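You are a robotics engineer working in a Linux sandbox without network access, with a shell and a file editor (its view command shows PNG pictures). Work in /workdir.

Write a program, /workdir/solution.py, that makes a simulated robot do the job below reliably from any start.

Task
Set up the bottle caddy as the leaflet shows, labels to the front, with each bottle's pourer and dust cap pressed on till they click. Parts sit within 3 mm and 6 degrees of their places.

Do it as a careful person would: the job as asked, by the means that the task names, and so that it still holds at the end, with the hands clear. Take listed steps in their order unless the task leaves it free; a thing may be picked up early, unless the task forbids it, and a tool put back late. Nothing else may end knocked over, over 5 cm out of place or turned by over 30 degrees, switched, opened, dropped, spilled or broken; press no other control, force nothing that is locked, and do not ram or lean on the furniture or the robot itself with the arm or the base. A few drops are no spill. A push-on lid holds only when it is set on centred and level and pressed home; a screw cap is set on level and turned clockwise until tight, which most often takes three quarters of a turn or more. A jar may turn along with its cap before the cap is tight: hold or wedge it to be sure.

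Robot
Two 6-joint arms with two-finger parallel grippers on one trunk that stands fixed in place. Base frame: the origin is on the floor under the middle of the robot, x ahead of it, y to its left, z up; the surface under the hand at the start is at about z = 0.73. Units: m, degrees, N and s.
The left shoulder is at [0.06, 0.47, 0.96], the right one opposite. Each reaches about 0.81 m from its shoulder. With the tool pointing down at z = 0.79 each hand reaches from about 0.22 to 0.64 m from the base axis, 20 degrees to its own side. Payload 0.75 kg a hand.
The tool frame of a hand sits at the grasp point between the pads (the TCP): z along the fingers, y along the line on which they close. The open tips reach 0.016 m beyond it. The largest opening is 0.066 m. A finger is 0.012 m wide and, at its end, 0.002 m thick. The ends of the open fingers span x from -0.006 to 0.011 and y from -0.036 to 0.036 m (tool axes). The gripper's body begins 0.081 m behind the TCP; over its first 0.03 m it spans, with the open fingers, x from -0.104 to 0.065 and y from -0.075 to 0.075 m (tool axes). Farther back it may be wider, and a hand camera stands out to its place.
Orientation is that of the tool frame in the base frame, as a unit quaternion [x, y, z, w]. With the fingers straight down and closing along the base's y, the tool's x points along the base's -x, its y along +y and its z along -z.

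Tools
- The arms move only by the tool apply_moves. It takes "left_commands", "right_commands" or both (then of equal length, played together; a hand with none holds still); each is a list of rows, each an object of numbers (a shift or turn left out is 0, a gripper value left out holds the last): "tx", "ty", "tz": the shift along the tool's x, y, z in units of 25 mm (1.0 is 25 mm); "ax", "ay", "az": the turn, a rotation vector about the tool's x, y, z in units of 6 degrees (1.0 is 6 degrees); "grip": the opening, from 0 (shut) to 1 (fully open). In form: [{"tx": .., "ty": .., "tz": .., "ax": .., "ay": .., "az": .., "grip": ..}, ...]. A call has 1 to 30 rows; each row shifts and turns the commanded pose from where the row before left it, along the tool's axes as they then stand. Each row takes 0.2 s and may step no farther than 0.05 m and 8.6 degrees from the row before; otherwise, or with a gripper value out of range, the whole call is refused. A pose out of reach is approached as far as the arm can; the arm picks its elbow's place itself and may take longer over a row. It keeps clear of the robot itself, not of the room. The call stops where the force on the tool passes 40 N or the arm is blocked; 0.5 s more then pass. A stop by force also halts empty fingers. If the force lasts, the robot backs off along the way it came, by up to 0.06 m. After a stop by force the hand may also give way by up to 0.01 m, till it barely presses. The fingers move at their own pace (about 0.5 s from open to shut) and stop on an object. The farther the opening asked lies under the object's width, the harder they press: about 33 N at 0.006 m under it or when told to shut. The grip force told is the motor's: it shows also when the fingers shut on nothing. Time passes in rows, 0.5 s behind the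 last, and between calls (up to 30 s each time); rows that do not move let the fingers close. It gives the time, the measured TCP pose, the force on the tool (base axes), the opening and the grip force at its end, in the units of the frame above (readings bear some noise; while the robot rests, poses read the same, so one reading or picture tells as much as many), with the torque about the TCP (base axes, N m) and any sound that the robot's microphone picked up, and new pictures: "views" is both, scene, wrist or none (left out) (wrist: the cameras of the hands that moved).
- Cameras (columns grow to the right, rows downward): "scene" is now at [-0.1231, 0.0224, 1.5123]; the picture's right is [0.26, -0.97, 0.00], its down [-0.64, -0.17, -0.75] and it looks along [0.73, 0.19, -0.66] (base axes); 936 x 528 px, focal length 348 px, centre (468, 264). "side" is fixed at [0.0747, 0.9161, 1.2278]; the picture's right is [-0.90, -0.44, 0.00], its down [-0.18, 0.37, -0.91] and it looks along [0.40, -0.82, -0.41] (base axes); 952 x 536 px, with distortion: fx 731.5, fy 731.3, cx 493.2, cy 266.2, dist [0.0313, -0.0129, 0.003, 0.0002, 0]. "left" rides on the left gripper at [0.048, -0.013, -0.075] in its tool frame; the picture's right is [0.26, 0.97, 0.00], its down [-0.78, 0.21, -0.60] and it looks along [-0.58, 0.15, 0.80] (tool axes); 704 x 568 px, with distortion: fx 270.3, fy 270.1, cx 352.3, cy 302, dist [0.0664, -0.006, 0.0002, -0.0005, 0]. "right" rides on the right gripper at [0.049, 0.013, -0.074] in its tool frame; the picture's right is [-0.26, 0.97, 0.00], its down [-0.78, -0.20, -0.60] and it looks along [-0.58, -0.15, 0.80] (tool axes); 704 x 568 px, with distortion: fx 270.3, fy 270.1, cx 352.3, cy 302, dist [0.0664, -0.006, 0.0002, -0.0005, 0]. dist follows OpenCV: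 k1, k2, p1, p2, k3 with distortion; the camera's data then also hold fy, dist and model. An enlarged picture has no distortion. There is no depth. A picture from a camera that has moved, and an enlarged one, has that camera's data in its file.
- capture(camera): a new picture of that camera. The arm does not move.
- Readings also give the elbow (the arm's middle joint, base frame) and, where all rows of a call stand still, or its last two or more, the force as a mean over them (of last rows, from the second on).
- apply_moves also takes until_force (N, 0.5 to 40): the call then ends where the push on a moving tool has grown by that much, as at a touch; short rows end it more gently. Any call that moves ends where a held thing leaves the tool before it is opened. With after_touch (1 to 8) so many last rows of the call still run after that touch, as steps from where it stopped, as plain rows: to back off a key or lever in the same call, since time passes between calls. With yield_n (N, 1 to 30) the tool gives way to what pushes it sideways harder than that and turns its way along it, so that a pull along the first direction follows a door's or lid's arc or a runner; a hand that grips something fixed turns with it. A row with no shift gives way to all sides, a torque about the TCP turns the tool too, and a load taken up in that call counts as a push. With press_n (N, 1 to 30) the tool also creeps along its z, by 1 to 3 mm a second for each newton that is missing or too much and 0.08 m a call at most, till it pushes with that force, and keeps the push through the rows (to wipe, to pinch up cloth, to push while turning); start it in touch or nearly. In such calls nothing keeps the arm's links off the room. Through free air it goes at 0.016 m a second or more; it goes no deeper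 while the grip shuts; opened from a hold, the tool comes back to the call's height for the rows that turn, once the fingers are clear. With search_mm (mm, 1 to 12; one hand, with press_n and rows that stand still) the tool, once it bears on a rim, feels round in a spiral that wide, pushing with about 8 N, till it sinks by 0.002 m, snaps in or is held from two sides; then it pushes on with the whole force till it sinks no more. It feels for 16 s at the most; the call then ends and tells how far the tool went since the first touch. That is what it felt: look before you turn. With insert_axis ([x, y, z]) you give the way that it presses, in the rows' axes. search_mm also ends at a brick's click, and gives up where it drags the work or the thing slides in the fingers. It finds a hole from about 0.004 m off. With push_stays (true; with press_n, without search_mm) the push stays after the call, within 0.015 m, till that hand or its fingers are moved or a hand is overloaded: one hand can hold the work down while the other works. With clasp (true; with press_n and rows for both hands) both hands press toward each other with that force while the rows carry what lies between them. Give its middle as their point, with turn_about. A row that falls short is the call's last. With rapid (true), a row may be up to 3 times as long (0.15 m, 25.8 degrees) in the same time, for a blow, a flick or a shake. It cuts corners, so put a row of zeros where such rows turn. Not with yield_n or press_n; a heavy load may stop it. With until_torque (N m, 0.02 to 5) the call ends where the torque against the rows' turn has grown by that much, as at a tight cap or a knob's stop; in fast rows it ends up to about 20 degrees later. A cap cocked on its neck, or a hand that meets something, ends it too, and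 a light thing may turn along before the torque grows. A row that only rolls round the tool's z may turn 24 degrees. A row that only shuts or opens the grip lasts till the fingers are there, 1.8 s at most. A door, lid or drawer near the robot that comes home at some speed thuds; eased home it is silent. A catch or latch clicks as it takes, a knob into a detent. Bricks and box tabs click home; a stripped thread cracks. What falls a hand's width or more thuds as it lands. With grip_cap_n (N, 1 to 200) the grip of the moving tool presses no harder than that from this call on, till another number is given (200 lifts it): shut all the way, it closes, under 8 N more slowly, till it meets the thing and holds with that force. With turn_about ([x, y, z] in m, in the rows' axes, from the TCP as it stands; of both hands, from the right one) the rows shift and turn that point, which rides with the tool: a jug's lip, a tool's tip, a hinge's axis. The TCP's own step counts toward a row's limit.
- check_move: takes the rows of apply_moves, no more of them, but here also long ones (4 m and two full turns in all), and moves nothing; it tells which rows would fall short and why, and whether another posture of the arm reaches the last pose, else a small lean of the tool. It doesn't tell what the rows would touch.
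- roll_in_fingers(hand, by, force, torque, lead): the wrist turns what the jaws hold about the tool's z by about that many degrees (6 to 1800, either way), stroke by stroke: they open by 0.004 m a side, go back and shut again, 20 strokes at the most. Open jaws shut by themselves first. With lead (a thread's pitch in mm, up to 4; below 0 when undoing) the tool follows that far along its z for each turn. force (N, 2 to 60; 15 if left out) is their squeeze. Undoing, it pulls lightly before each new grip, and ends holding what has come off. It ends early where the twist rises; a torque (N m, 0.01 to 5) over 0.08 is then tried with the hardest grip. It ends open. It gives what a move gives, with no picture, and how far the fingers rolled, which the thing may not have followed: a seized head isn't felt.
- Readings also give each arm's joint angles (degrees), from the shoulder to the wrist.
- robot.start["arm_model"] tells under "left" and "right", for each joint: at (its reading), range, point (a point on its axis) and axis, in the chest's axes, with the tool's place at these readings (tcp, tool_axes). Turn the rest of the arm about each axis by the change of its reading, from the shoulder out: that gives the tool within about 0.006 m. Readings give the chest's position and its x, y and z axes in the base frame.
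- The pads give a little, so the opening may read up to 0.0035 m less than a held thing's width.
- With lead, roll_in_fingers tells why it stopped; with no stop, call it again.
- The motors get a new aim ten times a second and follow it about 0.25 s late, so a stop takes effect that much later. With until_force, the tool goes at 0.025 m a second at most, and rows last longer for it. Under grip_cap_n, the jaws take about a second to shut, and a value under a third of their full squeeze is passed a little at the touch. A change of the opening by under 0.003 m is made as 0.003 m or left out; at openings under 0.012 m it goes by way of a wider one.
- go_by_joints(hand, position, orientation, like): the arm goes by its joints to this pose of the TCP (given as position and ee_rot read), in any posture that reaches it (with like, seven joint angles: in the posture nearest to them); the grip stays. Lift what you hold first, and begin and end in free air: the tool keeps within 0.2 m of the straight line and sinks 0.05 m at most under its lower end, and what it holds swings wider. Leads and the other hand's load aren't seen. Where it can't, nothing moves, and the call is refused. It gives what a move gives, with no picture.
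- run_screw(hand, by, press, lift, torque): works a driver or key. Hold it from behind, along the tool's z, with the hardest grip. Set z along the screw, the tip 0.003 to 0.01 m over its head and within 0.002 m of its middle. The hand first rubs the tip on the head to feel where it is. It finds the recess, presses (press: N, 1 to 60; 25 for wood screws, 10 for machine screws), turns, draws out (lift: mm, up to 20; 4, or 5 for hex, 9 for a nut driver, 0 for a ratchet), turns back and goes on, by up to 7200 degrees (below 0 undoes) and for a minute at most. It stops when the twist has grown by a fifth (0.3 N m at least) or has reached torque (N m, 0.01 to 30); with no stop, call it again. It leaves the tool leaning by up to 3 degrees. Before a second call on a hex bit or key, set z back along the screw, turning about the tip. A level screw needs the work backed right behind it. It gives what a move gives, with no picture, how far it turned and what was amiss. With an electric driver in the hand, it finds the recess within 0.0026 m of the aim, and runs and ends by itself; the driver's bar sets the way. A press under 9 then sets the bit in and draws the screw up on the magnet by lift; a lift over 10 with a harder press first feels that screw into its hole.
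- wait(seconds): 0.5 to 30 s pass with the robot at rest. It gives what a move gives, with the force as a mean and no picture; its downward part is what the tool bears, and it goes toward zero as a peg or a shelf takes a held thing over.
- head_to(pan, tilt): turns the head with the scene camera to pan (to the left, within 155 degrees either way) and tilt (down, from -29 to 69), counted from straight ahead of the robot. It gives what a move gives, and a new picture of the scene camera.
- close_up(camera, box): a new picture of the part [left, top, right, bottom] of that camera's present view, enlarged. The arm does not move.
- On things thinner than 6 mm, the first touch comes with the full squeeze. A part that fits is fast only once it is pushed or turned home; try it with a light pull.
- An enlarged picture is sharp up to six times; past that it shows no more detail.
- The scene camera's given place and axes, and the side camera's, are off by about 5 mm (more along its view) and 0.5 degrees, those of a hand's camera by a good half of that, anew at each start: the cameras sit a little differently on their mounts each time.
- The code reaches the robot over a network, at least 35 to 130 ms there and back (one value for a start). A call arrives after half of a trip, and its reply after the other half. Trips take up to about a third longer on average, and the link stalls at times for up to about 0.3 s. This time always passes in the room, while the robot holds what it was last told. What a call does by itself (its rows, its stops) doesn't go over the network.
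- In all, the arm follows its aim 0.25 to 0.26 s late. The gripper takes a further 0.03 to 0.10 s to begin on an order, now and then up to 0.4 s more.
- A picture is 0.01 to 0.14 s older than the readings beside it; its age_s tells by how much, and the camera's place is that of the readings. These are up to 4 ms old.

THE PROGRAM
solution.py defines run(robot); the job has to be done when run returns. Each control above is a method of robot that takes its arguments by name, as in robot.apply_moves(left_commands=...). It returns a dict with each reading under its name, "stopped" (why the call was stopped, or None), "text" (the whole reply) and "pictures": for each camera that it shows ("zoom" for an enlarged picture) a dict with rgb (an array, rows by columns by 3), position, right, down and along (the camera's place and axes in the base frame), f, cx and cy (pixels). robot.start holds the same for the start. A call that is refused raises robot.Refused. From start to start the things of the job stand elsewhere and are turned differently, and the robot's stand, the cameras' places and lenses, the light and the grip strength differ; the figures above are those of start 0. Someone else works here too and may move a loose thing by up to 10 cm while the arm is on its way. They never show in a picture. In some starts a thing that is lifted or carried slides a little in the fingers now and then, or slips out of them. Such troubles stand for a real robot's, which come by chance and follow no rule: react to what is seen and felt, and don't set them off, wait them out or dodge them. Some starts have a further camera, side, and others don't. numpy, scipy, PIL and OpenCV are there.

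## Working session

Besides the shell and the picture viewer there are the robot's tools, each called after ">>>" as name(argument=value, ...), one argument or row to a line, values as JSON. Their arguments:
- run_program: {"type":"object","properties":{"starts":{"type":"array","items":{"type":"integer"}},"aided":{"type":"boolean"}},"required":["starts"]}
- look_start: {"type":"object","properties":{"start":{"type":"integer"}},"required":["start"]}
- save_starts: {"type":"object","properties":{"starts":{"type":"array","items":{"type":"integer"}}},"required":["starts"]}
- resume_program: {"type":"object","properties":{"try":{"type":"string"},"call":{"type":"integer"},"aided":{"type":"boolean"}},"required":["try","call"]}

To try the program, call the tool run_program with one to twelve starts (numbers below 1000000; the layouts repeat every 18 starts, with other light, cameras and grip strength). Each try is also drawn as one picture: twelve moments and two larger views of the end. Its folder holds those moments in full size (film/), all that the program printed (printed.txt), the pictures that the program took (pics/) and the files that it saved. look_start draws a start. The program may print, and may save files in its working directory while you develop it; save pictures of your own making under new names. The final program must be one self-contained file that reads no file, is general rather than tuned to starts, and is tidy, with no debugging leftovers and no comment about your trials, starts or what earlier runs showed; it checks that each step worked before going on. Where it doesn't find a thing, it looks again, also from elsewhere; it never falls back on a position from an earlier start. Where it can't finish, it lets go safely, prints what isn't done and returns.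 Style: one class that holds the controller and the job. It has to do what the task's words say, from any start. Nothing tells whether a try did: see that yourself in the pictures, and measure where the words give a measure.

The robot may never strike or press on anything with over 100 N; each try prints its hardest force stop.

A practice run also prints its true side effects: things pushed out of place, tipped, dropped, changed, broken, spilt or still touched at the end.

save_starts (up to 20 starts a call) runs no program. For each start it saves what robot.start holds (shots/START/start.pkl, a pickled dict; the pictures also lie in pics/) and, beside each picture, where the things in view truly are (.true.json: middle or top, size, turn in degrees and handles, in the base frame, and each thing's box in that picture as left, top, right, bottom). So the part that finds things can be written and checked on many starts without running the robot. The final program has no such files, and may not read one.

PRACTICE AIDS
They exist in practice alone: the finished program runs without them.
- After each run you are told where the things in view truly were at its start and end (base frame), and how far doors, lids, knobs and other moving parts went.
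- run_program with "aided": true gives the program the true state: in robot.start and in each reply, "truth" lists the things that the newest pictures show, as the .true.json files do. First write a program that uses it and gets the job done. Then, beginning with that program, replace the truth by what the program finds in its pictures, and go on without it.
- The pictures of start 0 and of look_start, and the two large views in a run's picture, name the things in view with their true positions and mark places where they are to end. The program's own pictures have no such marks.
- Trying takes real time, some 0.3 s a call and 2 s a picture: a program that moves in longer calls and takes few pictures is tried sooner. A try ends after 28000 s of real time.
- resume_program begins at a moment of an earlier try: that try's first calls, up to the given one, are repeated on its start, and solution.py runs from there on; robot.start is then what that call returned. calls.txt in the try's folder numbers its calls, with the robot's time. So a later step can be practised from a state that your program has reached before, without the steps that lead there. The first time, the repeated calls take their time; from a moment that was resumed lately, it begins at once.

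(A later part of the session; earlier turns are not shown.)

View /workdir/runs/028_start235/film.png

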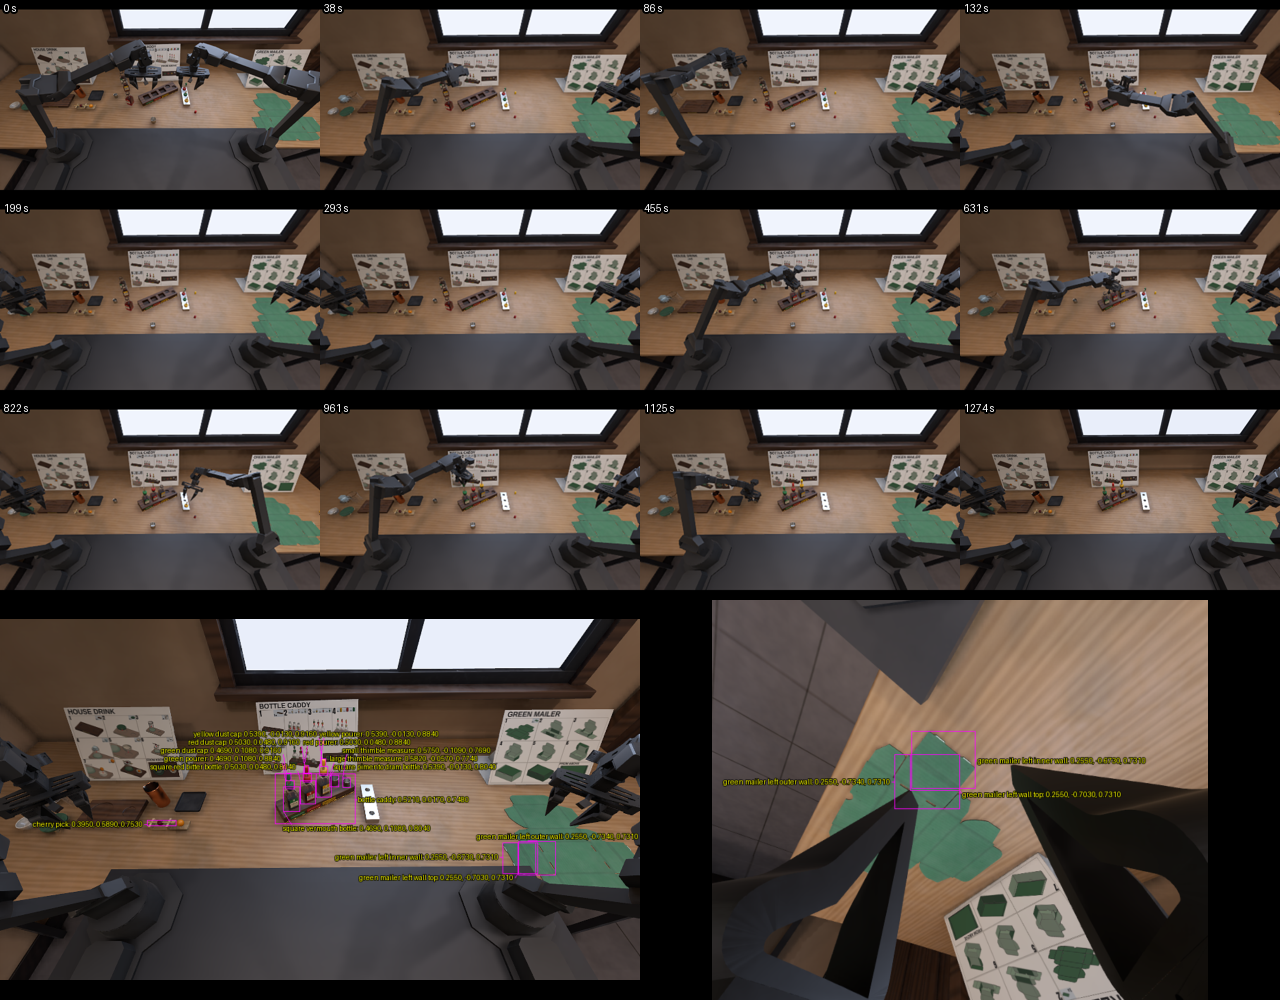

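View /workdir/runs/028_start232/film.png

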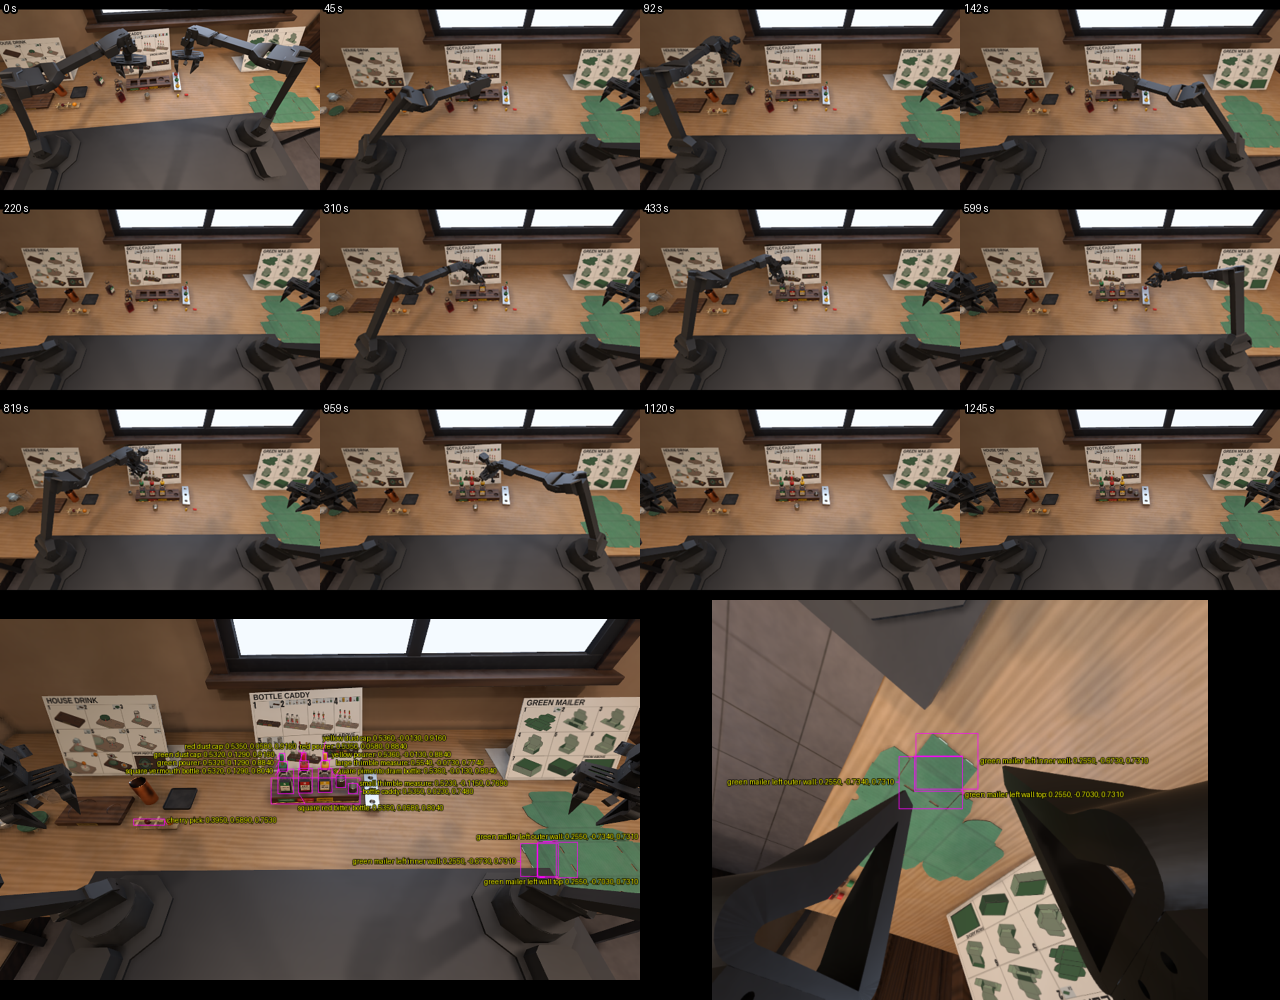

